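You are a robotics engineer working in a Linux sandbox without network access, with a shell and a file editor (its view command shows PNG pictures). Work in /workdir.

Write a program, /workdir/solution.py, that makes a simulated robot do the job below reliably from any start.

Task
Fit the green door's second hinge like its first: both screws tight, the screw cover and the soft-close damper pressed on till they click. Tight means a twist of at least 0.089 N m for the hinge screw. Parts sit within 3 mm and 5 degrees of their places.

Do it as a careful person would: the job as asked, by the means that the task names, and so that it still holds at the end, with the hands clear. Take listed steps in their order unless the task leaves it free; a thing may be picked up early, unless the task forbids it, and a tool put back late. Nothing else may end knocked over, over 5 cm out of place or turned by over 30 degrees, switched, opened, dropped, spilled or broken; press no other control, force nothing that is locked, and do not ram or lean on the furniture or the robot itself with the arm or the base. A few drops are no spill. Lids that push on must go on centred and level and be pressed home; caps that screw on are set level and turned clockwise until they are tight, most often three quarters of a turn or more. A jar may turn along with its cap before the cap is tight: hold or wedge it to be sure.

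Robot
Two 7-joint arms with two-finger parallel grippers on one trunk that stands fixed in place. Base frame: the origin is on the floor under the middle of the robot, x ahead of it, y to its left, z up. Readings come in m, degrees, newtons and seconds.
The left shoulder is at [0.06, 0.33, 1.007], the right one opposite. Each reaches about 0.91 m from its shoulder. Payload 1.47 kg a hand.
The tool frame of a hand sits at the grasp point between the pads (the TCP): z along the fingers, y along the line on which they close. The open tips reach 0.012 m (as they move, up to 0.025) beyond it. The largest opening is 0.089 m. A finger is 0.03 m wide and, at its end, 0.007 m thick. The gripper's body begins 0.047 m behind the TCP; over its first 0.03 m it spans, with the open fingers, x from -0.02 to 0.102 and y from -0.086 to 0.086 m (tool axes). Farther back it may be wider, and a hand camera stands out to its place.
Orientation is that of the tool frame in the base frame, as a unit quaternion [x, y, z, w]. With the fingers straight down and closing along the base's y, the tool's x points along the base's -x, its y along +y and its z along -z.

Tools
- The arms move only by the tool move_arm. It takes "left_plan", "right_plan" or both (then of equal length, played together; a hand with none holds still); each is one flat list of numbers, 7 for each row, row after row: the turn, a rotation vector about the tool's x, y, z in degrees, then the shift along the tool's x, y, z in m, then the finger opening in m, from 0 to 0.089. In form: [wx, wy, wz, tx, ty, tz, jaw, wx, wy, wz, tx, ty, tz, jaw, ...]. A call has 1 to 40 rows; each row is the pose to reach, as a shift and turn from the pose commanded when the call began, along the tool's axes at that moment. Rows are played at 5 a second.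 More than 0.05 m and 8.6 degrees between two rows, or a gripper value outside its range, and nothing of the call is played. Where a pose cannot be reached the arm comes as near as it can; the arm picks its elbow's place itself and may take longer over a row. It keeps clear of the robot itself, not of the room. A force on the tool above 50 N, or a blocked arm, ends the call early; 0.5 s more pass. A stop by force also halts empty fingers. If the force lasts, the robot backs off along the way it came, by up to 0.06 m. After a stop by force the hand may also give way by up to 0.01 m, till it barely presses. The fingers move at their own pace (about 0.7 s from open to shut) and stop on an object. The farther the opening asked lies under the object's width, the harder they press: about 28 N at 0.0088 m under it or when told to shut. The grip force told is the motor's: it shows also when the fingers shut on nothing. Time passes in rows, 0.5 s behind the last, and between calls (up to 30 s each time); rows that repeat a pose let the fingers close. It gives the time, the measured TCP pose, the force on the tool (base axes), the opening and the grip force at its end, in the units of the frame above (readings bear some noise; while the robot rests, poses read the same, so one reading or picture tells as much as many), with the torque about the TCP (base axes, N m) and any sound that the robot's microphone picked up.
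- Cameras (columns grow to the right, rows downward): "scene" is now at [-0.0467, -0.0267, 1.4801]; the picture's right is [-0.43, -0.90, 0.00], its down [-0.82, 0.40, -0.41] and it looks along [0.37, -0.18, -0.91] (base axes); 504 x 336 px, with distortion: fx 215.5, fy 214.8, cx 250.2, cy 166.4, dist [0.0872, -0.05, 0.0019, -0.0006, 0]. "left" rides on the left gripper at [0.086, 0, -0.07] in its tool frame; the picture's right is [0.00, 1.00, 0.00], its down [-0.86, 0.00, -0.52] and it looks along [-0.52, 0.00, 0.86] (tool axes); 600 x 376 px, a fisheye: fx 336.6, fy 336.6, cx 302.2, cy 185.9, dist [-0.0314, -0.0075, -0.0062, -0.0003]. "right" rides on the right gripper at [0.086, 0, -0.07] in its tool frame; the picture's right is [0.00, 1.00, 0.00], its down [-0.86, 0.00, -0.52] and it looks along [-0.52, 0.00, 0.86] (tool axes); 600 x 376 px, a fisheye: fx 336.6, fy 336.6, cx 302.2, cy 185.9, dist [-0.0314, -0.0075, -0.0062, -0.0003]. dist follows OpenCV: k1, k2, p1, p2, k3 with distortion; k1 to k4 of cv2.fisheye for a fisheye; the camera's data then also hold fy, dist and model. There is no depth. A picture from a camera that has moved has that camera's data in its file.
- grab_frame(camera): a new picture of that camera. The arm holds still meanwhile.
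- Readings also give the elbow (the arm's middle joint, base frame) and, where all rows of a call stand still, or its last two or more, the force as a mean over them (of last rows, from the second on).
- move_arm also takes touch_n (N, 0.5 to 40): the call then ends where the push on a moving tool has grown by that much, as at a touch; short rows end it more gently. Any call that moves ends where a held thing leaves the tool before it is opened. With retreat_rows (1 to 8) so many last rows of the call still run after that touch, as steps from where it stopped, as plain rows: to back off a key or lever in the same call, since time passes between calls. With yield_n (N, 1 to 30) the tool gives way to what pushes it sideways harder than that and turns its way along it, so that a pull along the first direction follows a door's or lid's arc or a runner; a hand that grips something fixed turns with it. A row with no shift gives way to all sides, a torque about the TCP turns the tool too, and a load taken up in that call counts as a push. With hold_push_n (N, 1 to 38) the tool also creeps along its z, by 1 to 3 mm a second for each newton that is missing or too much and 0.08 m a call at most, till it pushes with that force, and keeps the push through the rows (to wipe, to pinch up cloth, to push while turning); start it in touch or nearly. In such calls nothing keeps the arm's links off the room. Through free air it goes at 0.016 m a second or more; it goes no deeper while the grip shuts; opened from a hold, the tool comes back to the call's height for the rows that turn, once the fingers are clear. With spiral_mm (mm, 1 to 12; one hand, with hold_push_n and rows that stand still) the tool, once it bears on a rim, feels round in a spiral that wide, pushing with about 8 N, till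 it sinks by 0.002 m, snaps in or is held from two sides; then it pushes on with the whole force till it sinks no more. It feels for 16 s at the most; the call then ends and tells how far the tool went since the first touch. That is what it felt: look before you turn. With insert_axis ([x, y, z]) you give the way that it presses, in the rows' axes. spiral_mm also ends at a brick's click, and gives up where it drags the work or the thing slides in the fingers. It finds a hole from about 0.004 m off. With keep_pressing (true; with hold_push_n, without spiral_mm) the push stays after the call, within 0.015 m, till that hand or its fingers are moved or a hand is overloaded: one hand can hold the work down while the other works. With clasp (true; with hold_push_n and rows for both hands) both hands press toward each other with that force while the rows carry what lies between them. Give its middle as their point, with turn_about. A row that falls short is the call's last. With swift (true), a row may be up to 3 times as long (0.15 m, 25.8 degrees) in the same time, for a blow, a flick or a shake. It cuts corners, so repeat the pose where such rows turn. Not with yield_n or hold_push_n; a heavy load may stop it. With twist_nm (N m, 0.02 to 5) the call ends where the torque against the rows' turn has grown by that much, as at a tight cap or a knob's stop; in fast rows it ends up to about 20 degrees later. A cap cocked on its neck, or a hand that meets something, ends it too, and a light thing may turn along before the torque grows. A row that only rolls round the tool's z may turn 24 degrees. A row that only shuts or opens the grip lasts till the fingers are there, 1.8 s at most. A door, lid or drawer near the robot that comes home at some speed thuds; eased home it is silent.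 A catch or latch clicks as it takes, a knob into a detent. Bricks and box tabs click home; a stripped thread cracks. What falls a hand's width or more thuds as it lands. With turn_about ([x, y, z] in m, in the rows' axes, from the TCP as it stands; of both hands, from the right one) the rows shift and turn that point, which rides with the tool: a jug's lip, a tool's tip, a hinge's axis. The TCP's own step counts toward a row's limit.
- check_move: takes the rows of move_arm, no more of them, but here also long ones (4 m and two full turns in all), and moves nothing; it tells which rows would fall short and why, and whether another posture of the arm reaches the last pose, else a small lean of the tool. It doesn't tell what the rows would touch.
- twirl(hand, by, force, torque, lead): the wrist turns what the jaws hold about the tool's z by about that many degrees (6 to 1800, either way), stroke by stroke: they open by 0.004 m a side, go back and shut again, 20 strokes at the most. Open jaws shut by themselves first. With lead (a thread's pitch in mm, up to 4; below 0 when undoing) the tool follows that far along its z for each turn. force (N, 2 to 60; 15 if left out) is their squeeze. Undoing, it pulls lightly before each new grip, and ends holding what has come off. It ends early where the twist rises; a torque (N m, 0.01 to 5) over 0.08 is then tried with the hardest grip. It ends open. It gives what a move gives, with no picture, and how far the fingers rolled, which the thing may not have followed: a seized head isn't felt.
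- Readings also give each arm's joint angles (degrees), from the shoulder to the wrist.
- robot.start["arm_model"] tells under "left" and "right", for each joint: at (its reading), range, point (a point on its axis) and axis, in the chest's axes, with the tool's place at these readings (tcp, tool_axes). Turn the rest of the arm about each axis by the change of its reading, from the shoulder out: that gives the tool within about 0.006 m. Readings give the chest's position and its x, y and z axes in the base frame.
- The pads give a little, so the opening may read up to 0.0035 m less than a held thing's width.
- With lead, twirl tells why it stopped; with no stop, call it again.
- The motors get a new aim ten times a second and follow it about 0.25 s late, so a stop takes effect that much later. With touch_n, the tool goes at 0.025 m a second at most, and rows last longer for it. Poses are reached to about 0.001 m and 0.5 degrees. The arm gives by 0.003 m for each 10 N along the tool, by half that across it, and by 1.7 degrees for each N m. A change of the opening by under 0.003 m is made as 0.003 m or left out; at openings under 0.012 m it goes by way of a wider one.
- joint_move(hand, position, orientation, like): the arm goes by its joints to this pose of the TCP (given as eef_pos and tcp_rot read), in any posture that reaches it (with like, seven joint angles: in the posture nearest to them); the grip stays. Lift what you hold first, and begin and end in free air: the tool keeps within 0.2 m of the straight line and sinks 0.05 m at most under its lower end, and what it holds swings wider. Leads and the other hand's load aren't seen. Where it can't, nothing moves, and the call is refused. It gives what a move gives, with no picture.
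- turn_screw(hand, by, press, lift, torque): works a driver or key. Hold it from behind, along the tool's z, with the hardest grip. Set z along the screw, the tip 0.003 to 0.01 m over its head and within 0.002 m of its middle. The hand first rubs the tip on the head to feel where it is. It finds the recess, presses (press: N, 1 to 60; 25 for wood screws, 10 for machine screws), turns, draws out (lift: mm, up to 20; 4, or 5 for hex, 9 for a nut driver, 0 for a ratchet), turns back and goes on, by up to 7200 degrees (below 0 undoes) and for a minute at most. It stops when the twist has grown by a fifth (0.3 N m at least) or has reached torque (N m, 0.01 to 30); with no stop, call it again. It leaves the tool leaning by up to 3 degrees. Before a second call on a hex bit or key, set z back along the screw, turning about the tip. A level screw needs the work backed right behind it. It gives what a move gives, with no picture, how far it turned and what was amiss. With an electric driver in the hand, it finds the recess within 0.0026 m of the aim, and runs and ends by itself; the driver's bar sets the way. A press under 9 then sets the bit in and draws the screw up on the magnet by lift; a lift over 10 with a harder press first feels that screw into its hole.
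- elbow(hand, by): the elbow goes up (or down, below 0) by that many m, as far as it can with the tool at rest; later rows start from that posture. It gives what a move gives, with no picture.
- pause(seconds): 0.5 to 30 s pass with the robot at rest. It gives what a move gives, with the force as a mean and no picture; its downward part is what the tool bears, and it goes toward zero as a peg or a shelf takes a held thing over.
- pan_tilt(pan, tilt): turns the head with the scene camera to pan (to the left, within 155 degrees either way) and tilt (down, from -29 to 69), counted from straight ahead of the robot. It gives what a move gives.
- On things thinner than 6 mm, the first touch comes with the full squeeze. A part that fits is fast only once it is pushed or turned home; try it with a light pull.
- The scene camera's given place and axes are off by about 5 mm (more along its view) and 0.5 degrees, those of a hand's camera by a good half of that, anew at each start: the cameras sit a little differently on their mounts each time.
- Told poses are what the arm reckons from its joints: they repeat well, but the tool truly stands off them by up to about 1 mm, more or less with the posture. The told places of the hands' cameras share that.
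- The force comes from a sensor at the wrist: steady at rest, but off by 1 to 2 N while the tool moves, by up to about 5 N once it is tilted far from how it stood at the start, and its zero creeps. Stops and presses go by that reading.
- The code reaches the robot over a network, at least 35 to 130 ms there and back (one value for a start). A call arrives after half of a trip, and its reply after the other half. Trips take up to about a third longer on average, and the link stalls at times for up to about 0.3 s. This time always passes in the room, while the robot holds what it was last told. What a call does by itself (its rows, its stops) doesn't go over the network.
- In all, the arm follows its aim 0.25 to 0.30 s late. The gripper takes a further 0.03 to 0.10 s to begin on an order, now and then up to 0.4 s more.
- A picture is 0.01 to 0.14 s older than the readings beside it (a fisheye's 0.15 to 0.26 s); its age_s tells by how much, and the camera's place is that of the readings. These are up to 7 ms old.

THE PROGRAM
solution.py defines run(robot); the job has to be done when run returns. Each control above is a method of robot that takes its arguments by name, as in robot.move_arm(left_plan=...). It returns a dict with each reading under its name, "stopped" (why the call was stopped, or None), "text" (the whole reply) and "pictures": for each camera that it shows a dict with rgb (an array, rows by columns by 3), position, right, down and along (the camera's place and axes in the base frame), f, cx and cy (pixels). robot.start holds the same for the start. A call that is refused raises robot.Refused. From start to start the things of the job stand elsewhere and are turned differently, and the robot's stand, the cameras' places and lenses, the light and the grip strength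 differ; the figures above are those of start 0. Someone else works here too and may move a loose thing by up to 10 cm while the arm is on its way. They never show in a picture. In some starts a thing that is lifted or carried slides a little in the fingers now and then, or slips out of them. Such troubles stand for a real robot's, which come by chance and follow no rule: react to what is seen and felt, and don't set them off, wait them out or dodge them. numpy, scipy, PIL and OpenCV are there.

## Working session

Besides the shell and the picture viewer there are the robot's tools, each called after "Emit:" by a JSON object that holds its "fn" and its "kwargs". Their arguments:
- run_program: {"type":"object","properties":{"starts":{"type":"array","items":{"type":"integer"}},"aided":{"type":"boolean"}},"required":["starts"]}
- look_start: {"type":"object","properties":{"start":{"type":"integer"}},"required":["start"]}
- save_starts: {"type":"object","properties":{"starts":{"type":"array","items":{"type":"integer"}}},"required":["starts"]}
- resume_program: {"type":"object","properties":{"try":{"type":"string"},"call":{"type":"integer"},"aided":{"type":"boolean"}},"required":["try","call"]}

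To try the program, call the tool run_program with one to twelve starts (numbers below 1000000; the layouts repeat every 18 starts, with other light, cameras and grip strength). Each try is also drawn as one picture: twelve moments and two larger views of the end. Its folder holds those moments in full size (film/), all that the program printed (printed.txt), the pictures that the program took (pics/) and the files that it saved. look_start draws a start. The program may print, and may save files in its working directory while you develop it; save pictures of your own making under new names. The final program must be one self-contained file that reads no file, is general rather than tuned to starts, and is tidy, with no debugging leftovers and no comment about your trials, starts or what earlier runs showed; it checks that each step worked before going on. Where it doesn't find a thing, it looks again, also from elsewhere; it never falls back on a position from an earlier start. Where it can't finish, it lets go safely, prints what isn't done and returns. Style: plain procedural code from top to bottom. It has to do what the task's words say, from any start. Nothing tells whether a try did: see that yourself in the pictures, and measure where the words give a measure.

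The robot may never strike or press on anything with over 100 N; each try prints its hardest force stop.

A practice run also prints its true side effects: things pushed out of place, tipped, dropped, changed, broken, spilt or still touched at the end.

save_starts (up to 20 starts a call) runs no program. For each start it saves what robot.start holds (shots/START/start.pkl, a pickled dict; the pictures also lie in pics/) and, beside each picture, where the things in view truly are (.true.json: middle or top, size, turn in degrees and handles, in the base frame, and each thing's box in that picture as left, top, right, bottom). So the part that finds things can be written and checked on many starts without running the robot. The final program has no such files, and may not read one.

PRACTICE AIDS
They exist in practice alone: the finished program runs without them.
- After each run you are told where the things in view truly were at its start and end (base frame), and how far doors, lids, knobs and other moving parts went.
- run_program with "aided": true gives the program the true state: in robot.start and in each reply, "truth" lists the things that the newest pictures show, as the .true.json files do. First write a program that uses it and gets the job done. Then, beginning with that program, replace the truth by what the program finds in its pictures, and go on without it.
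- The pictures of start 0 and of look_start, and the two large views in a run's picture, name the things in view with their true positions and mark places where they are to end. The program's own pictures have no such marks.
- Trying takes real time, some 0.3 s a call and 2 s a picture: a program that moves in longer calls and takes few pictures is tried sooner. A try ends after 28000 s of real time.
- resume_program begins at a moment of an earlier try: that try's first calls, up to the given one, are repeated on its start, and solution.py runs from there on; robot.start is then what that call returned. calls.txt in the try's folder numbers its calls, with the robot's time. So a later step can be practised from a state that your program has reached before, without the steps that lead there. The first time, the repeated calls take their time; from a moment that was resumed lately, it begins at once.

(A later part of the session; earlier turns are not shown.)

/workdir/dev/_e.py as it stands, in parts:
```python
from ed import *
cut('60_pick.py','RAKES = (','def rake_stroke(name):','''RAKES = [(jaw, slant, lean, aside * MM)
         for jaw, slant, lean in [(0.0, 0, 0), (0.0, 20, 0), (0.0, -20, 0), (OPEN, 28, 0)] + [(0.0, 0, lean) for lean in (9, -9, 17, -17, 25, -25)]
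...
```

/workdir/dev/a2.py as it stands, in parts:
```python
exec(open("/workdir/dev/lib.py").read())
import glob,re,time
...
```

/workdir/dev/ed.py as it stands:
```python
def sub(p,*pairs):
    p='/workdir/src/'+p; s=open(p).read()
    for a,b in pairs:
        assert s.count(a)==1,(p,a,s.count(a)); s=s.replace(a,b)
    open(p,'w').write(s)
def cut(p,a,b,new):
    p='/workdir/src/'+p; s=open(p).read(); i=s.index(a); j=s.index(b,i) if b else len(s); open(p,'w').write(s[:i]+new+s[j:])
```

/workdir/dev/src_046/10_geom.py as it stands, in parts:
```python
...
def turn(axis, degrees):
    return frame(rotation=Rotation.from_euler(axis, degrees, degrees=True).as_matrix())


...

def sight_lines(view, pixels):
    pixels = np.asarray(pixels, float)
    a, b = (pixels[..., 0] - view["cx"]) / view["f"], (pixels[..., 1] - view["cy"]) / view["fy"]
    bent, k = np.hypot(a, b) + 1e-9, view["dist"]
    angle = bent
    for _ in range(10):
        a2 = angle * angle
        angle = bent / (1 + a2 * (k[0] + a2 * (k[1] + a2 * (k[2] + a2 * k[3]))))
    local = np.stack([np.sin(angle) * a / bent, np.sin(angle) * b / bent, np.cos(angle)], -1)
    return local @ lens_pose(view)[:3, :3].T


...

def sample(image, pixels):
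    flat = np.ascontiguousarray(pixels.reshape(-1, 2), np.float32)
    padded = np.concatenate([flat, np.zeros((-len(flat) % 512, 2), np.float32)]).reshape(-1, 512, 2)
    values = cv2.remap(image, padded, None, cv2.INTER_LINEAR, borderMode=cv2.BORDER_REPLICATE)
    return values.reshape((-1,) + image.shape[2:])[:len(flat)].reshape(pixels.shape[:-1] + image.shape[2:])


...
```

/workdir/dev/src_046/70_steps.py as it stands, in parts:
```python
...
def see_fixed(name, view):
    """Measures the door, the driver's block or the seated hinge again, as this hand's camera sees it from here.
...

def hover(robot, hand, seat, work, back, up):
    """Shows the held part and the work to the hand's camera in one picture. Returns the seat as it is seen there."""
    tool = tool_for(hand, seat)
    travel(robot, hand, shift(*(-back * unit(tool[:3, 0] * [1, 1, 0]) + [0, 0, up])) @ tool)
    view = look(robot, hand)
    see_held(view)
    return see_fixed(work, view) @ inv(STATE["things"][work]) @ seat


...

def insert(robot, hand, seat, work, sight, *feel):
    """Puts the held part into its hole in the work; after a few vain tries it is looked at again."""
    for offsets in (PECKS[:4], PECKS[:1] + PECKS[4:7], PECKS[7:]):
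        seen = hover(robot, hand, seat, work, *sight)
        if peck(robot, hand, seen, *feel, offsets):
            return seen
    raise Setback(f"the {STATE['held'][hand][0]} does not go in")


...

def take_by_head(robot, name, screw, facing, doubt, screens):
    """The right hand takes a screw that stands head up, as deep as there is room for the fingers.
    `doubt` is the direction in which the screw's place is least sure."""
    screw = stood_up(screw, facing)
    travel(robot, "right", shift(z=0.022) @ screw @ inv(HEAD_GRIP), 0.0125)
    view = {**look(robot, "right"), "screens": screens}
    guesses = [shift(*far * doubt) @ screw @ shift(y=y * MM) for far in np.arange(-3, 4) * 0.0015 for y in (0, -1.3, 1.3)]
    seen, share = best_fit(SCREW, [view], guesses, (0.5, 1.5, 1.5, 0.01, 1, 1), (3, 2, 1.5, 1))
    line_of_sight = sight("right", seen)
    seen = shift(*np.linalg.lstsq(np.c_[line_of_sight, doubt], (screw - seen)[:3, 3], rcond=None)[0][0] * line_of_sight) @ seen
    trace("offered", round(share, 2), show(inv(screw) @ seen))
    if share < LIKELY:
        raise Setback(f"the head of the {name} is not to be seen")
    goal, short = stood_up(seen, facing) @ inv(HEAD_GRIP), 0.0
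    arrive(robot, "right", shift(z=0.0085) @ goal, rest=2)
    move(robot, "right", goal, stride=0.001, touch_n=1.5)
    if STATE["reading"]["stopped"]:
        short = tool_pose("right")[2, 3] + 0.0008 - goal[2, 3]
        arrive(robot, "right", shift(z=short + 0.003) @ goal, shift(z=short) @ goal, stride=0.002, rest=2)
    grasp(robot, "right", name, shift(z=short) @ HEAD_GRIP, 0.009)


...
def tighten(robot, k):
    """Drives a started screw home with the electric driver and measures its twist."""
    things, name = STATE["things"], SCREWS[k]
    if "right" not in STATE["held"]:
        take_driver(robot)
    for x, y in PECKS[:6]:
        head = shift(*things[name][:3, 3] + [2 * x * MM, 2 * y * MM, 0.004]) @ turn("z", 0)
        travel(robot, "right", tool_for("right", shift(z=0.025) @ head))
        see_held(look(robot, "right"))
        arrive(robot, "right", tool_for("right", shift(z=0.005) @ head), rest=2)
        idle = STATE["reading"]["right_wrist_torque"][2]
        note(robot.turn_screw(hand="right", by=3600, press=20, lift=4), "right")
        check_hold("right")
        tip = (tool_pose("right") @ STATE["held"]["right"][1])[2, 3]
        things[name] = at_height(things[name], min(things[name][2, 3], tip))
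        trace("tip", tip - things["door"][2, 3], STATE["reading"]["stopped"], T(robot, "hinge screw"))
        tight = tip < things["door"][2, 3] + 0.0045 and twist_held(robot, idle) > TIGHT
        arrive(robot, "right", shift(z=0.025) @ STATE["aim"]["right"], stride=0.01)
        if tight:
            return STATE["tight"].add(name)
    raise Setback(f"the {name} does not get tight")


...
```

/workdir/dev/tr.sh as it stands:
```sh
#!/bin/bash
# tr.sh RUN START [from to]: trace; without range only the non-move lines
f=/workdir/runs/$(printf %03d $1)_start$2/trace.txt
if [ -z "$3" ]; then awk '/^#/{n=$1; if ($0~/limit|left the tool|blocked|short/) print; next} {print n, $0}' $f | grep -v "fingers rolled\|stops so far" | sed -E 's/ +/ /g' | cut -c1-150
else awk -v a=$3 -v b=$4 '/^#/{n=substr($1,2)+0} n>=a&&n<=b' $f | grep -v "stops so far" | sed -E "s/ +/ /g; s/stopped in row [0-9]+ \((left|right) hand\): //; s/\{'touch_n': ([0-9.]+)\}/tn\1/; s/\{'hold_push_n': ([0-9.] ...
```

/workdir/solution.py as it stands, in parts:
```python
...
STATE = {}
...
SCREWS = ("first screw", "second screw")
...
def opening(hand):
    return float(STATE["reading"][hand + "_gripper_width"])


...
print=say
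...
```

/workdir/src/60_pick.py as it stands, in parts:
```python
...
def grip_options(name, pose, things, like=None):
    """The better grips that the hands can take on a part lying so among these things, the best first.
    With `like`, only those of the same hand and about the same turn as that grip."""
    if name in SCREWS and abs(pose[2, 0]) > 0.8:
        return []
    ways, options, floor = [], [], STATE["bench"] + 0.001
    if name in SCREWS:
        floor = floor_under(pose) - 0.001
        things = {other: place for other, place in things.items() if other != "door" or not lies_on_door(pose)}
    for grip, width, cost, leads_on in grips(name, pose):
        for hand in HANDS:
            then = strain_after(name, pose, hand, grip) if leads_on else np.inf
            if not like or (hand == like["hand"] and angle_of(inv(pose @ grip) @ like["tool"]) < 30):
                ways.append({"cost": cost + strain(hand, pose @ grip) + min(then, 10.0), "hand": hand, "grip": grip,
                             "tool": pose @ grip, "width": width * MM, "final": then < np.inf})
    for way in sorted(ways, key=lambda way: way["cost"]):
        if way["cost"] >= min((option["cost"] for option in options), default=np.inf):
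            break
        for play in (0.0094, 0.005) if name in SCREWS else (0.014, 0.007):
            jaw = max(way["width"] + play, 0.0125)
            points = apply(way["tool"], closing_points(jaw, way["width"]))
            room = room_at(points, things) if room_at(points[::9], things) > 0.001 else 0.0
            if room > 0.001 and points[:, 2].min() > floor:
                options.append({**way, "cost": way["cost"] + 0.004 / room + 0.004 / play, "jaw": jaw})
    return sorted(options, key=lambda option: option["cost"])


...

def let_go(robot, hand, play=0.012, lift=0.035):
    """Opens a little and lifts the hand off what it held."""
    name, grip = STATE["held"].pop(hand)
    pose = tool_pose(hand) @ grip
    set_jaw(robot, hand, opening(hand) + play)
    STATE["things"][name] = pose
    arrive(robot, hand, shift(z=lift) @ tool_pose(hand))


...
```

```bash
cd /workdir && python3 dev/st.py 48; dev/tr.sh 48 41 | head -70; ls runs | tail -5
```

```text
41 |8 rest1.7 snap |9 !the damper has slipped in the left hand! |9 rest2.1 snap |10 ex 8
#369 found damper 0.22 0.22 0.2 0.62 [ 268.6 -30.02 739.95 -163.52 0.07 0.1 ]
#369 found cover 0.18 0.2 0.19 0.73 0.47 0.73 0.29 0.31 0.29 0.74 0.48 0.74 [ 281.58 -228.04 749.96 -30.28 -0.31 -180. ]
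#369 == step 8 press the cover on at call 369
#373 cover seen 0.51 [ 281.08 -227.59 749.93 -30.37 0. 179.97]
#375 cover seen 0.54 [ 281.37 -227.64 750.04 -29.94 -0.03 179.78]
#387 cover seen 0.5 [484.64 5.11 771.96 -90.2 -0.01 179.98]
#389 cover seen 0.63 [484.61 5.34 771.94 -90.41 0.02 179.97]
#417 found cover 0.36 0.18 0.18 0.18 0.32 0.42 0.32 0.28 0.58 0.3 0.28 0.58 0.28 [484.05 0.65 770.44 9.31 -89.9 75.43]
#421 cover seen 0.64 [484.47 1.03 770.28 6.81 -89.9 78.19]
#423 cover seen 0.59 [484.64 1.36 770.27 40.89 -89.87 44.39]
#451 found cover 0.35 0.18 0.19 0.17 0.32 0.41 0.32 0.61 0.21 0.61 0.61 0.24 0.61 [483.1 -5.77 761.95 85.44 0.02 0.06]
#456 cover seen 0.42 [482.8 -4.63 761.94 86.29 0.12 -0.02]
#458 cover seen 0.46 [483.19 -4.96 761.96 85.58 0.24 -0.03]
#464 held cover 0.68 [-0.22 0. 0.6 -0.01 0.09 0.03]
#464 fixed hinge 0.59 [-0.41 -0.38 -0.03 -0.04 -0. -0. ]
#467 rests 0.00172168829395003
#470 {'heard': 'snap'}
#473 == step 9 press the damper on at call 473
#478 damper seen 0.65 [ 268.27 -29.67 739.93 -163.19 -0. -0. ]
#480 damper seen 0.62 [ 268.22 -30.19 740.24 -163.45 -0. -0.02]
#485 t1021 l p[291.3 -36.9 837.4] f-118 tilt0.3 F[ 0.7 -0.1 0.5] T[0.02 0.11 0. ] jaw0.0 g20 q[ 60 5 -2 135 1 40 -61] e[ 10 26 130] stopped in row 9 (
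#485 press the damper on: the damper has slipped in the left hand
#505 found damper 0.26 0.25 0.23 0.61 0.43 0.43 0.39 0.2 0.26 0.28 0.26 0.29 0.24 0.61 0.43 0.43 0.39 0.19 [ 340.23 16.69 740.06 -113.32 -0.09 0.11]
#505 == step 9 press the damper on at call 505
#509 damper seen 0.65 [ 340.53 16.61 740.37 -113.57 -0.05 0.12]
#511 damper seen 0.69 [ 340.07 16.19 740.87 -113.75 0.02 0.11]
#517 slid? 0.58 0.6 [ 0.15 -0. -0.77 0.01 -0.82 0.02]
#517 held damper 0.58 [-0.04 0.01 -0.86 -0. -0.17 0.01]
#517 fixed hinge 0.6 [-0.6 -0.23 0.02 -0.28 -0. -0. ]
#520 rests 0.00207427523758541
#523 {'heard': 'snap'}
#526 == step 10 look the hinge over at call 526
#535 final hinge 0.49 [-0.7 -0.54 -0.2 -0.13 0.06 0.25]
#535 final cover 0.48 [-0.61 -0.35 -0.37 -0.22 -0.08 0.22]
#535 final damper 0.55 [-0.55 -0.55 -0.31 0.25 0.31 0.03]
#535 == end at call 535 t 1111.8
046_start39
046_start40
046_start41
047_start41
048_start41
```

```bash
cd /workdir && cp -r src dev/src_048 && cat dev/final.py && python3 dev/final.py && wc solution.py && grep -n "trace\|show(\|T(robot\|open(\|truth" solution.py; awk '{ if (length($0)>150) c++ } END {print c" lines >150"}' solution.py; python3 - <<'E'
import ast,re
s=open('/workdir/solution.py').read(); t=ast.parse(s)
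names=[]
for n in t.body:
    if isinstance(n,(ast.FunctionDef,ast.ClassDef)): names.append(n.name)
    elif isinstance(n,ast.Assign):
        for x in n.targets: names+= [y.id for y in ast.walk(x) if isinstance(y,ast.Name)]
used={}
for y in ast.walk(t):
    if isinstance(y,ast.Name) and isinstance(y.ctx,ast.Load): used[y.id]=used.get(y.id,0)+1
print('unused globals',[n for n in names if n not in used])
import builtins
for f in [n for n in t.body if isinstance(n,ast.FunctionDef)]:
    st={y.id for y in ast.walk(f) if isinstance(y,ast.Name) and isinstance(y.ctx,ast.Store)}|{a.arg for y in ast.walk(f) if isinstance(y,ast.arguments) for a in y.args+y.kwonlyargs+[x for x in (y.vararg,y.kwarg) if x]}|{y.name for y in ast.walk(f) if isinstance(y,(ast.FunctionDef,ast.ExceptHandler)) and y.name and y is not f}
    ld={y.id for y in ast.walk(f) if isinstance(y,ast.Name) and isinstance(y.ctx,ast.Load)}
    un=[x for x in st-ld if x!='_']; ud=[x for x in ld-st if x not in names and not hasattr(builtins,x) and x not in('np','cv2','inv','ndimage','Rotation','functools','itertools')]
    sh=[x for x in st if x in names]
    if un or ud or sh: print(f.name,'unused',un,'undefined',ud,'shadows',sh)
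E
```

```text
"""final.py: the tidy build"""
import glob,re,py_compile
s=''.join(open(f).read() for f in sorted(glob.glob('/workdir/src/*.py')))
s=''.join(l for l in s.splitlines(True) if not l.lstrip().startswith('trace('))
s=re.sub(r'\n+(# -{20})',r'\n\n\n\1',s)
s=s.replace('block, block_share = best_fit(TOOL_BLOCK, views, guesses, (1, 1, 0.5, 0.2, 0.2, 4))','block = best_fit(TOOL_BLOCK, views, guesses, (1, 1, 0.5, 0.2, 0.2, 4))[0]')
assert 'trace' not in s and 'show(' not in s
open('/workdir/solution.py','w').write(s); py_compile.compile('/workdir/solution.py',doraise=True); print(len(s.splitlines()),'lines')
1760 lines
 1760 12007 89802 solution.py
 lines >150
unused globals ['on_level', 'run']
grip_options unused [] undefined [] shadows ['play']
let_go unused [] undefined [] shadows ['play']
hover unused [] undefined [] shadows ['work']
insert unused [] undefined [] shadows ['work', 'sight']
take_by_head unused [] undefined [] shadows ['screens']
```

```bash
cd /workdir/dev && cat > e1.py <<'E'
from ed import *
s=open('/workdir/src/10_geom.py').read(); i=s.index('def sight_lines'); j=s.index('def sample(')
open('/workdir/dev/lib.py','a').write('\n'+s[i:j])
cut('10_geom.py','def sight_lines','def sample(','')
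sub('60_pick.py',('''        for play in (0.0094, 0.005) if name in SCREWS else (0.014, 0.007):
            jaw = max(way["width"] + play, 0.0125)''','''        for spare in (0.0094, 0.005) if name in SCREWS else (0.014, 0.007):
            jaw = max(way["width"] + spare, 0.0125)'''),('0.004 / room + 0.004 / play','0.004 / room + 0.004 / spare'),
('def let_go(robot, hand, play=0.012, lift=0.035):','def let_go(robot, hand, spare=0.012, lift=0.035):'),('opening(hand) + play)','opening(hand) + spare)'))
sub('70_steps.py',('def hover(robot, hand, seat, work, back, up):','def hover(robot, hand, seat, host, back, up):'),
('"""Shows the held part and the work to the hand\'s camera in one picture. Returns the seat as it is seen there."""','"""Shows the held part and the thing that takes it to the hand\'s camera in one picture. Returns the seat as it is seen there."""'),
('return see_fixed(work, view) @ inv(STATE["things"][work]) @ seat','return see_fixed(host, view) @ inv(STATE["things"][host]) @ seat'),
('def insert(robot, hand, seat, work, sight, *feel):','def insert(robot, hand, seat, host, standoff, *feel):'),
('"""Puts the held part into its hole in the work;','"""Puts the held part into its hole in the host;'),
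('seen = hover(robot, hand, seat, work, *sight)','seen = hover(robot, hand, seat, host, *standoff)'),
('def take_by_head(robot, name, screw, facing, doubt, screens):','def take_by_head(robot, name, screw, facing, doubt, in_the_way):'),
('"screens": screens}','"screens": in_the_way}'),
(''', 0.004]) @ turn("z", 0)''',''', 0.004])'''))
sub('70_steps.py',('goal, short = stood_up','goal, short = stood_up'))
E
python3 e1.py && cd .. && python3 dev/final.py && sed -n '/^def run/,$p' solution.py && grep -n "#" solution.py | grep -v -- "-----" | cut -c1-170
```

```text
1742 lines
def run(robot):
    STATE.update({"jaw": dict.fromkeys(HANDS, OPEN), "mount": dict.fromkeys(HANDS, NOMINAL_MOUNT), "aim": {}, "heard": "",
                  "things": {}, "held": {}, "width": {}, "misses": dict.fromkeys(LOOSE_PARTS, 0),
                  "fallen": set(), "fitted": set(), "tight": set()})
    note(robot.start, *HANDS)
    undone = work(robot, STEPS)
    undone += work(robot, [("take the hands away", free_hands)])
    print("Not done: " + "; ".join(undone) if undone else "Done: the hinge is fitted.")
15:# The height of the TCP at which an empty hand passes over everything on the bench.
18:# The share of a model's edges that the pictures have to confirm: for a thing that is searched for, and for one whose place is known.
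21:# What the program knows: the last reading, the jaws' orders, the cameras' mounts, the bench's height,
22:# the poses of the things that it has found, and what each hand holds (name, pose in the tool frame).
337:# Hinge: origin in the middle of the cup, level with the flange's underside; x toward the screws, the arm at -x.
347:# Damper: origin under the middle of its body, level with the skirts' lower ends; x along the plunger.
355:# Cover: origin in the middle of its underside, long side along y.
357:# After a fall either face may be up, so the edges of both count alike.
362:# Screw: origin under the head, x toward the point.
369:# Door: origin in the middle of the empty bore on the top face, x away from the hinge edge, the first hinge at y = 160.
378:# The two wooden holders on the bench: origin in the middle of the top face.
382:# The wide open fingers in the tool frame.
388:# Driver: origin at the bit's tip, z up the shaft, the way bar along x with its red end out at -x.
400:# The driver's block: origin in the middle of the top face.
404:# Room to keep off, in the door's axes: the leaflet that leans behind the door and the label feeder beside it.
408:# The gripper's body, its camera and the wrist in the tool frame.
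418:# How the cover and the damper can lie after a fall.
421:# The parts' places in the hinge's axes.
612:        # The search may take the damper's one end for the other, and one long edge of a cover on its side for the other.
617:    # It takes views from several sides to tell a screw that stands on its head from one that lies.
703:            # The arm lands with some scatter about its command, so only a part of the miss is believed.
836:# Stops for pictures (hand, x, y, facing): in the base frame, from the driver, and from the door's bore.
1001:# Where, in the door's axes, and facing which way the left hand can be tilted until it lies nearly level.
1150:                # Either it is gone or this view of it is poor: views from elsewhere settle that.
1194:        # The tips rise a little as they shut; pressed down, they do not ride over the shank.
1275:# How a finger can push a part: the opening, how far the fingers point the way, their lean across it, and where on their
1276:# width they meet the part. Wide open, the inside of the lower finger reaches under and behind things.
1355:# Sideways offsets (mm) at which a part is tried where it does not go in at once.
1370:        # Parts slide downward, which one picture cannot tell from a shift along its line of sight.
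1690:            # A screw may still hang between the shut fingers; it is to fall from here and not from high up.
```

Emit:
{"fn": "run_program", "kwargs": {"starts": [42,43,44,45,46,47,48,49,50,51,52,53]}}

```text
start 42: the program ran to its end; ended at 627 s after 294 calls; force stops 0; side effects: none; picture: runs/049_start42/film.png
truly, at the start (base frame, m): loose cup hinge middle [0.298, 0.009, 0.752], turned 114.0 degrees; hinge screw middle [0.247, -0.176, 0.743], turned 164.0 degrees; hinge screw middle [0.373, -0.15, 0.743], turned 120.0 degrees; hinge screw cover middle [0.331, -0.138, 0.745], turned -79.0 degrees; soft-close damper middle [0.299, 0.165, 0.751], turned 159.0 degrees; electric cross screwdriver middle [0.544, -0.22, 0.899], turned -81.0 degrees; way bar (green end pushed in: it drives in; red: o middle [0.539, -0.221, 0.848], slid to 0.005 (shut -0.005, open 0.005); electric cross screwdriver shaft middle [0.545, -0.22, 0.795], turned to 0.0 degrees (shut 0.0, open 360.0); tool block middle [0.545, -0.22, 0.775], turned -81.0 degrees; handover label middle [0.433, 0.335, 0.8], turned -90.0 degrees; hinge leaflet middle [0.705, 0.034, 0.873], turned -91.0 degrees; label feeder middle [0.474, 0.335, 0.77], turned -90.0 degrees; handover box right inner wall middle [0.357, 0.432, 0.741], turned to -0.0 degrees (shut 90.0, open 0.0)
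truly, at the end (base frame, m): loose cup hinge middle [0.388, -0.055, 0.767], turned -90.0 degrees; hinge screw cover middle [0.424, -0.055, 0.769], turned -90.0 degrees; soft-close damper middle [0.38, -0.055, 0.785], turned -91.0 degrees; handover box middle [0.357, 0.61, 0.741], turned -90.0 degrees; handover box right outer wall middle [0.357, 0.497, 0.741], turned to -0.0 degrees (shut 90.0, open 0.0); handover box right back ear middle [0.437, 0.507, 0.741], turned to 0.0 degrees (shut 90.0, open 0.0); handover box back wall middle [0.438, 0.61, 0.741], turned to -0.0 degrees (shut 90.0, open 0.0); handover box right wall top middle [0.357, 0.464, 0.741], turned to -0.0 degrees (shut 90.0, open 0.0); handover box right front ear middle [0.278, 0.508, 0.741], turned to -0.0 degrees (shut 90.0, open 0.0); handover box front wall middle [0.276, 0.61, 0.741], turned to 0.0 degrees (shut 90.0, open 0.0); handover box right inner wall middle [0.357, 0.432, 0.741], turned to -0.0 degrees (shut 90.0, open 0.0); handover label middle [0.433, 0.335, 0.8], turned -90.0 degrees; handover box right lid wing middle [0.518, 0.516, 0.741], turned to 0.0 degrees (shut 90.0, open 0.0); handover box lid middle [0.518, 0.61, 0.741], turned to -0.0 degrees (shut 90.0, open 0.0); handover box left back ear middle [0.437, 0.712, 0.741], turned to 0.0 degrees (shut 90.0, open 0.0); handover box left outer wall middle [0.357, 0.723, 0.741], turned to -0.0 degrees (shut 90.0, open 0.0)
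truly, parts that move: way bar (green end pushed in: it drives in; red: o slides from -5 (shut) to 5 (open) mm: 5 at the start, 5 to 5 on the way, 5 at the end; electric cross screwdriver shaft turns from 0 (shut) to 360 (open) degrees: 0 at the start, -2822.1 to 0 on the way, -2819.8 at the end; handover box right inner wall turns from 90 (shut) to 0 (open) degrees: -0 at the start, -0 to -0 on the way, -0 at the end; handover box right outer wall turns from 90 (shut) to 0 (open) degrees: -0 at the start, -0 to -0 on the way, -0 at the end; handover box right back ear turns from 90 (shut) to 0 (open) degrees: 0 at the start, 0 to 0 on the way, 0 at the end; handover box back wall turns from 90 (shut) to 0 (open) degrees: -0 at the start, -0 to -0 on the way, -0 at the end; handover box right wall top turns from 90 (shut) to 0 (open) degrees: -0 at the start, -0 to -0 on the way, -0 at the end; handover box right front ear turns from 90 (shut) to 0 (open) degrees: -0 at the start, -0 to -0 on the way, -0 at the end
start the second screw: the second screw has slipped in the left hand
Done: the hinge is fitted.

start 43: the program ran to its end; ended at 575 s after 262 calls; force stops 0; side effects: none; picture: runs/049_start43/film.png
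truly, at the start (base frame, m): loose cup hinge middle [0.347, -0.121, 0.752], turned 171.0 degrees; hinge screw middle [0.293, -0.227, 0.743], turned -138.0 degrees; hinge screw middle [0.235, -0.194, 0.743], turned 170.0 degrees; hinge screw cover middle [0.312, -0.026, 0.745], turned 7.0 degrees; soft-close damper middle [0.306, 0.21, 0.751], turned -168.0 degrees; electric cross screwdriver middle [0.536, -0.245, 0.899], turned -100.0 degrees; way bar (green end pushed in: it drives in; red: o middle [0.531, -0.244, 0.848], slid to 0.005 (shut -0.005, open 0.005); electric cross screwdriver shaft middle [0.537, -0.245, 0.795], turned to 0.0 degrees (shut 0.0, open 360.0); tool block middle [0.537, -0.245, 0.775], turned -100.0 degrees; handover label middle [0.433, 0.335, 0.8], turned -90.0 degrees; label feeder middle [0.474, 0.335, 0.77], turned -90.0 degrees; hinge leaflet middle [0.71, -0.012, 0.873], turned -89.0 degrees
truly, at the end (base frame, m): loose cup hinge middle [0.388, -0.056, 0.767], turned -89.0 degrees; hinge screw cover middle [0.424, -0.055, 0.769], turned -90.0 degrees; soft-close damper middle [0.38, -0.056, 0.785], turned -89.0 degrees; handover box middle [0.357, 0.61, 0.741], turned -90.0 degrees; handover box right outer wall middle [0.357, 0.497, 0.741], turned to -0.0 degrees (shut 90.0, open 0.0); handover box back wall middle [0.438, 0.61, 0.741], turned to -0.0 degrees (shut 90.0, open 0.0); handover box right back ear middle [0.437, 0.507, 0.741], turned to 0.0 degrees (shut 90.0, open 0.0); handover box right wall top middle [0.357, 0.464, 0.741], turned to -0.0 degrees (shut 90.0, open 0.0); handover box front wall middle [0.276, 0.61, 0.741], turned to 0.0 degrees (shut 90.0, open 0.0); handover box right front ear middle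 [0.278, 0.508, 0.741], turned to -0.0 degrees (shut 90.0, open 0.0); handover box right inner wall middle [0.357, 0.432, 0.741], turned to -0.0 degrees (shut 90.0, open 0.0); handover label middle [0.433, 0.335, 0.8], turned -90.0 degrees; handover box right lid wing middle [0.518, 0.516, 0.741], turned to 0.0 degrees (shut 90.0, open 0.0); handover box lid middle [0.518, 0.61, 0.741], turned to -0.0 degrees (shut 90.0, open 0.0); handover box left back ear middle [0.437, 0.712, 0.741], turned to 0.0 degrees (shut 90.0, open 0.0); handover box left outer wall middle [0.357, 0.723, 0.741], turned to -0.0 degrees (shut 90.0, open 0.0)
truly, parts that move: way bar (green end pushed in: it drives in; red: o slides from -5 (shut) to 5 (open) mm: 5 at the start, 5 to 5 on the way, 5 at the end; electric cross screwdriver shaft turns from 0 (shut) to 360 (open) degrees: 0 at the start, -2839.1 to 0 on the way, -2839 at the end; handover box right outer wall turns from 90 (shut) to 0 (open) degrees: -0 at the start, -0 to -0 on the way, -0 at the end; handover box back wall turns from 90 (shut) to 0 (open) degrees: -0 at the start, -0 to -0 on the way, -0 at the end; handover box right back ear turns from 90 (shut) to 0 (open) degrees: 0 at the start, 0 to 0 on the way, 0 at the end; handover box right wall top turns from 90 (shut) to 0 (open) degrees: -0 at the start, -0 to -0 on the way, -0 at the end; handover box front wall turns from 90 (shut) to 0 (open) degrees: 0 at the start, 0 to 0 on the way, 0 at the end; handover box right front ear turns from 90 (shut) to 0 (open) degrees: -0 at the start, -0 to -0 on the way, -0 at the end
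Done: the hinge is fitted.

start 44: the program ran to its end; ended at 780 s after 365 calls; force stops 0; side effects: none; picture: runs/049_start44/film.png
truly, at the start (base frame, m): loose cup hinge middle [0.314, -0.354, 0.752], turned 172.0 degrees; hinge screw middle [0.33, -0.124, 0.743], turned 151.0 degrees; hinge screw middle [0.355, -0.052, 0.743], turned -152.0 degrees; hinge screw cover middle [0.392, -0.206, 0.745], turned -37.0 degrees; soft-close damper middle [0.361, 0.066, 0.751], turned -172.0 degrees; electric cross screwdriver middle [0.495, -0.331, 0.899], turned -113.0 degrees; way bar (green end pushed in: it drives in; red: o middle [0.49, -0.33, 0.848], slid to 0.005 (shut -0.005, open 0.005); electric cross screwdriver shaft middle [0.495, -0.332, 0.795], turned to 0.0 degrees (shut 0.0, open 360.0); tool block middle [0.496, -0.332, 0.775], turned -113.0 degrees; handover label middle [0.483, 0.235, 0.8], turned -90.0 degrees; label feeder middle [0.524, 0.235, 0.77], turned -90.0 degrees; hinge leaflet middle [0.759, -0.115, 0.873], turned -90.0 degrees
truly, at the end (base frame, m): loose cup hinge middle [0.438, -0.155, 0.767], turned -91.0 degrees; hinge screw cover middle [0.474, -0.156, 0.769], turned 89.0 degrees; soft-close damper middle [0.43, -0.155, 0.785], turned -91.0 degrees; electric cross screwdriver middle [0.496, -0.331, 0.899], turned -112.0 degrees; handover box middle [0.407, 0.51, 0.741], turned -90.0 degrees; handover box left outer wall middle [0.407, 0.623, 0.741], turned to -0.0 degrees (shut 90.0, open 0.0); handover box left front ear middle [0.328, 0.612, 0.741], turned to -0.0 degrees (shut 90.0, open 0.0); handover box front wall middle [0.326, 0.51, 0.741], turned to 0.0 degrees (shut 90.0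, open 0.0); handover box left wall top middle [0.407, 0.656, 0.741], turned to -0.0 degrees (shut 90.0, open 0.0); way bar (green end pushed in: it drives in; red: o middle [0.491, -0.329, 0.849], slid to 0.005 (shut -0.005, open 0.005); handover box left back ear middle [0.487, 0.612, 0.741], turned to 0.0 degrees (shut 90.0, open 0.0); handover box back wall middle [0.488, 0.51, 0.741], turned to -0.0 degrees (shut 90.0, open 0.0); handover box left inner wall middle [0.407, 0.688, 0.741], turned to -0.0 degrees (shut 90.0, open 0.0); handover box right front ear middle [0.328, 0.408, 0.741], turned to -0.0 degrees (shut 90.0, open 0.0); handover box right outer wall middle [0.407, 0.397, 0.741], turned to -0.0 degrees (shut 90.0, open 0.0); handover box right back ear middle [0.487, 0.407, 0.741], turned to 0.0 degrees (shut 90.0, open 0.0)
truly, parts that move: way bar (green end pushed in: it drives in; red: o slides from -5 (shut) to 5 (open) mm: 5 at the start, 5 to 5 on the way, 5 at the end; electric cross screwdriver shaft turns from 0 (shut) to 360 (open) degrees: 0 at the start, -2981.6 to 0 on the way, -2981.6 at the end; handover box left outer wall turns from 90 (shut) to 0 (open) degrees: -0 at the start, -0 to -0 on the way, -0 at the end; handover box front wall turns from 90 (shut) to 0 (open) degrees: 0 at the start, 0 to 0 on the way, 0 at the end; handover box left front ear turns from 90 (shut) to 0 (open) degrees: -0 at the start, -0 to -0 on the way, -0 at the end; handover box left wall top turns from 90 (shut) to 0 (open) degrees: -0 at the start, -0 to -0 on the way, -0 at the end; handover box left back ear turns from 90 (shut) to 0 (open) degrees: 0 at the start, 0 to 0 on the way, 0 at the end; handover box back wall turns from 90 (shut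) to 0 (open) degrees: -0 at the start, -0 to -0 on the way, -0 at the end
Done: the hinge is fitted.

start 45: the program ran to its end; ended at 982 s after 439 calls; force stops 0; side effects: none; picture: runs/049_start45/film.png
truly, at the start (base frame, m): loose cup hinge middle [0.359, -0.069, 0.752], turned -92.0 degrees; hinge screw middle [0.381, 0.021, 0.743], turned 129.0 degrees; hinge screw middle [0.403, -0.179, 0.743], turned -163.0 degrees; hinge screw cover middle [0.42, 0.225, 0.745], turned 74.0 degrees; soft-close damper middle [0.348, -0.263, 0.751], turned -39.0 degrees; electric cross screwdriver middle [0.493, -0.276, 0.899], turned -91.0 degrees; way bar (green end pushed in: it drives in; red: o middle [0.488, -0.276, 0.848], slid to 0.005 (shut -0.005, open 0.005); electric cross screwdriver shaft middle [0.494, -0.276, 0.795], turned to 0.0 degrees (shut 0.0, open 360.0); tool block middle [0.494, -0.276, 0.775], turned -91.0 degrees; handover label middle [0.483, 0.285, 0.8], turned -90.0 degrees; label feeder middle [0.524, 0.285, 0.77], turned -90.0 degrees; hinge leaflet middle [0.759, -0.065, 0.873], turned -90.0 degrees; handover box right inner wall middle [0.407, 0.382, 0.741], turned to -0.0 degrees (shut 90.0, open 0.0)
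truly, at the end (base frame, m): loose cup hinge middle [0.439, -0.105, 0.767], turned -91.0 degrees; hinge screw middle [0.474, -0.128, 0.76], turned 168.0 degrees; hinge screw middle [0.474, -0.083, 0.76], turned 156.0 degrees; hinge screw cover middle [0.475, -0.106, 0.77], turned -90.0 degrees; soft-close damper middle [0.43, -0.105, 0.785], turned -90.0 degrees; handover box middle [0.407, 0.56, 0.741], turned -90.0 degrees; handover box front wall middle [0.326, 0.56, 0.741], turned to 0.0 degrees (shut 90.0, open 0.0); handover box back wall middle [0.488, 0.56, 0.741], turned to -0.0 degrees (shut 90.0, open 0.0); handover box right outer wall middle [0.407, 0.447, 0.741], turned to -0.0 degrees (shut 90.0, open 0.0); handover box right front ear middle [0.328, 0.458, 0.741], turned to -0.0 degrees (shut 90.0, open 0.0); handover box left outer wall middle [0.407, 0.673, 0.741], turned to -0.0 degrees (shut 90.0, open 0.0); handover box left front ear middle [0.328, 0.662, 0.741], turned to -0.0 degrees (shut 90.0, open 0.0); electric cross screwdriver middle [0.496, -0.276, 0.899], turned -91.0 degrees; handover box right back ear middle [0.487, 0.457, 0.741], turned to 0.0 degrees (shut 90.0, open 0.0); handover box right wall top middle [0.407, 0.414, 0.741], turned to -0.0 degrees (shut 90.0, open 0.0); handover box left back ear middle [0.487, 0.662, 0.741], turned to 0.0 degrees (shut 90.0, open 0.0)
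truly, parts that move: way bar (green end pushed in: it drives in; red: o slides from -5 (shut) to 5 (open) mm: 5 at the start, 5 to 5 on the way, 5 at the end; electric cross screwdriver shaft turns from 0 (shut) to 360 (open) degrees: 0 at the start, -3271.7 to 0 on the way, -3271.7 at the end; handover box right inner wall turns from 90 (shut) to 0 (open) degrees: -0 at the start, -0 to -0 on the way, -0 at the end; handover box front wall turns from 90 (shut) to 0 (open) degrees: 0 at the start, 0 to 0 on the way, 0 at the end; handover box back wall turns from 90 (shut) to 0 (open) degrees: -0 at the start, -0 to -0 on the way, -0 at the end; handover box right front ear turns from 90 (shut) to 0 (open) degrees: -0 at the start, -0 to -0 on the way, -0 at the end; handover box left front ear turns from 90 (shut) to 0 (open) degrees: -0 at the start, -0 to -0 on the way, -0 at the end; handover box right outer wall turns from 90 (shut) to 0 (open) degrees: -0 at the start, -0 to -0 on the way, -0 at the end
start the first screw: the first screw has slipped in the left hand
Done: the hinge is fitted.

start 46: the program ran to its end; ended at 987 s after 541 calls; force stops 0; side effects: dh hinge on the floor; picture: runs/049_start46/film.png
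truly, at the start (base frame, m): loose cup hinge middle [0.389, -0.245, 0.762], turned -69.0 degrees; hinge screw middle [0.254, -0.003, 0.743], turned -122.0 degrees; hinge screw middle [0.318, 0.108, 0.743], turned 80.0 degrees; hinge screw cover middle [0.329, 0.013, 0.745], turned -113.0 degrees; soft-close damper middle [0.319, 0.166, 0.751], turned -50.0 degrees; electric cross screwdriver middle [0.505, -0.26, 0.899], turned -92.0 degrees; handover label middle [0.433, 0.335, 0.8], turned -90.0 degrees; way bar (green end pushed in: it drives in; red: o middle [0.5, -0.26, 0.848], slid to 0.005 (shut -0.005, open 0.005); label feeder middle [0.474, 0.335, 0.77], turned -90.0 degrees; electric cross screwdriver shaft middle [0.505, -0.26, 0.795], turned to 0.0 degrees (shut 0.0, open 360.0); tool block middle [0.506, -0.26, 0.775], turned -92.0 degrees; hinge leaflet middle [0.709, -0.015, 0.873], turned -90.0 degrees; handover box right inner wall middle [0.357, 0.432, 0.741], turned to -0.0 degrees (shut 90.0, open 0.0); handover box right wall top middle [0.357, 0.464, 0.741], turned to -0.0 degrees (shut 90.0, open 0.0)
truly, at the end (base frame, m): loose cup hinge middle [0.31, -0.765, 0.017], turned 163.0 degrees; hinge screw middle [0.485, 0.005, 0.765], turned 7.0 degrees; hinge screw middle [0.484, 0.075, 0.765], turned 142.0 degrees; hinge screw cover middle [0.329, 0.013, 0.745], turned -113.0 degrees; soft-close damper middle [0.319, 0.166, 0.751], turned -50.0 degrees; handover box middle [0.357, 0.61, 0.741], turned -90.0 degrees; handover box right outer wall middle [0.357, 0.497, 0.741], turned to -0.0 degrees (shut 90.0, open 0.0); handover box back wall middle [0.438, 0.61, 0.741], turned to -0.0 degrees (shut 90.0, open 0.0); handover box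 right back ear middle [0.437, 0.507, 0.741], turned to 0.0 degrees (shut 90.0, open 0.0); handover box right wall top middle [0.357, 0.464, 0.741], turned to -0.0 degrees (shut 90.0, open 0.0); handover box front wall middle [0.276, 0.61, 0.741], turned to 0.0 degrees (shut 90.0, open 0.0); handover box right front ear middle [0.278, 0.508, 0.741], turned to -0.0 degrees (shut 90.0, open 0.0); handover box right inner wall middle [0.357, 0.432, 0.741], turned to -0.0 degrees (shut 90.0, open 0.0); handover label middle [0.433, 0.335, 0.8], turned -90.0 degrees; handover box right lid wing middle [0.518, 0.516, 0.741], turned to 0.0 degrees (shut 90.0, open 0.0); handover box lid middle [0.518, 0.61, 0.741], turned to -0.0 degrees (shut 90.0, open 0.0)
truly, parts that move: way bar (green end pushed in: it drives in; red: o slides from -5 (shut) to 5 (open) mm: 5 at the start, 5 to 5 on the way, 5 at the end; electric cross screwdriver shaft turns from 0 (shut) to 360 (open) degrees: 0 at the start, 0 to 0 on the way, 0 at the end; handover box right inner wall turns from 90 (shut) to 0 (open) degrees: -0 at the start, -0 to -0 on the way, -0 at the end; handover box right wall top turns from 90 (shut) to 0 (open) degrees: -0 at the start, -0 to -0 on the way, -0 at the end; handover box right outer wall turns from 90 (shut) to 0 (open) degrees: -0 at the start, -0 to -0 on the way, -0 at the end; handover box back wall turns from 90 (shut) to 0 (open) degrees: -0 at the start, -0 to -0 on the way, -0 at the end; handover box right back ear turns from 90 (shut) to 0 (open) degrees: 0 at the start, 0 to 0 on the way, 0 at the end; handover box front wall turns from 90 (shut) to 0 (open) degrees: 0 at the start, 0 to 0 on the way, 0 at the end
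seat the hinge: the hinge has slipped in the right hand
seat the hinge: not to be seen: hinge, damper, cover, first screw, second screw
seat the hinge: not to be seen: hinge, damper, cover, first screw, second screw
seat the hinge: not to be seen: hinge, damper, cover, first screw, second screw
seat the hinge: not to be seen: hinge, damper, cover, first screw, second screw
seat the hinge: not to be seen: hinge, damper, cover, first screw, second screw
Not done: seat the hinge; start the first screw; start the second screw; tighten the first screw; tighten the second screw; put the driver back; press the cover on; press the damper on; look the hinge over

start 47: the program ran to its end; ended at 805 s after 370 calls; force stops 0; side effects: none; picture: runs/049_start47/film.png
truly, at the start (base frame, m): loose cup hinge middle [0.265, -0.125, 0.756], turned 18.0 degrees; hinge screw middle [0.279, -0.227, 0.743], turned 165.0 degrees; hinge screw middle [0.298, -0.28, 0.743], turned -120.0 degrees; hinge screw cover middle [0.328, -0.01, 0.745], turned 94.0 degrees; soft-close damper middle [0.37, 0.239, 0.751], turned 0.0 degrees; electric cross screwdriver middle [0.483, -0.252, 0.899], turned -82.0 degrees; way bar (green end pushed in: it drives in; red: o middle [0.479, -0.253, 0.848], slid to 0.005 (shut -0.005, open 0.005); electric cross screwdriver shaft middle [0.484, -0.252, 0.795], turned to 0.0 degrees (shut 0.0, open 360.0); hinge leaflet middle [0.705, -0.005, 0.873], turned -91.0 degrees; handover label middle [0.433, 0.335, 0.8], turned -90.0 degrees; tool block middle [0.484, -0.252, 0.775], turned -82.0 degrees; label feeder middle [0.474, 0.335, 0.77], turned -90.0 degrees; handover box right inner wall middle [0.357, 0.432, 0.741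], turned to -0.0 degrees (shut 90.0, open 0.0)
truly, at the end (base frame, m): loose cup hinge middle [0.388, -0.055, 0.767], turned -90.0 degrees; hinge screw cover middle [0.424, -0.055, 0.769], turned 90.0 degrees; soft-close damper middle [0.38, -0.055, 0.785], turned -90.0 degrees; handover box middle [0.357, 0.61, 0.741], turned -90.0 degrees; handover box right outer wall middle [0.357, 0.497, 0.741], turned to -0.0 degrees (shut 90.0, open 0.0); handover box back wall middle [0.438, 0.61, 0.741], turned to -0.0 degrees (shut 90.0, open 0.0); handover box right back ear middle [0.437, 0.507, 0.741], turned to 0.0 degrees (shut 90.0, open 0.0); handover box right wall top middle [0.357, 0.464, 0.741], turned to -0.0 degrees (shut 90.0, open 0.0); handover box right front ear middle [0.278, 0.508, 0.741], turned to -0.0 degrees (shut 90.0, open 0.0); handover box front wall middle [0.276, 0.61, 0.741], turned to 0.0 degrees (shut 90.0, open 0.0); handover box right inner wall middle [0.357, 0.432, 0.741], turned to -0.0 degrees (shut 90.0, open 0.0); handover label middle [0.433, 0.335, 0.8], turned -90.0 degrees; handover box right lid wing middle [0.518, 0.516, 0.741], turned to 0.0 degrees (shut 90.0, open 0.0); handover box lid middle [0.518, 0.61, 0.741], turned to -0.0 degrees (shut 90.0, open 0.0); handover box left back ear middle [0.437, 0.712, 0.741], turned to 0.0 degrees (shut 90.0, open 0.0); handover box left outer wall middle [0.357, 0.723, 0.741], turned to -0.0 degrees (shut 90.0, open 0.0)
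truly, parts that move: way bar (green end pushed in: it drives in; red: o slides from -5 (shut) to 5 (open) mm: 5 at the start, 5 to 5 on the way, 5 at the end; electric cross screwdriver shaft turns from 0 (shut) to 360 (open) degrees: 0 at the start, -2871.7 to 0 on the way, -2871.7 at the end; handover box right inner wall turns from 90 (shut) to 0 (open) degrees: -0 at the start, -0 to -0 on the way, -0 at the end; handover box right outer wall turns from 90 (shut) to 0 (open) degrees: -0 at the start, -0 to -0 on the way, -0 at the end; handover box back wall turns from 90 (shut) to 0 (open) degrees: -0 at the start, -0 to -0 on the way, -0 at the end; handover box right back ear turns from 90 (shut) to 0 (open) degrees: 0 at the start, 0 to 0 on the way, 0 at the end; handover box right wall top turns from 90 (shut) to 0 (open) degrees: -0 at the start, -0 to -0 on the way, -0 at the end; handover box front wall turns from 90 (shut) to 0 (open) degrees: 0 at the start, 0 to 0 on the way, 0 at the end
lay the parts out: the first screw has slipped in the right hand
lay the parts out: the first screw has slipped in the left hand
lay the parts out: the cover has slipped in the right hand
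Done: the hinge is fitted.

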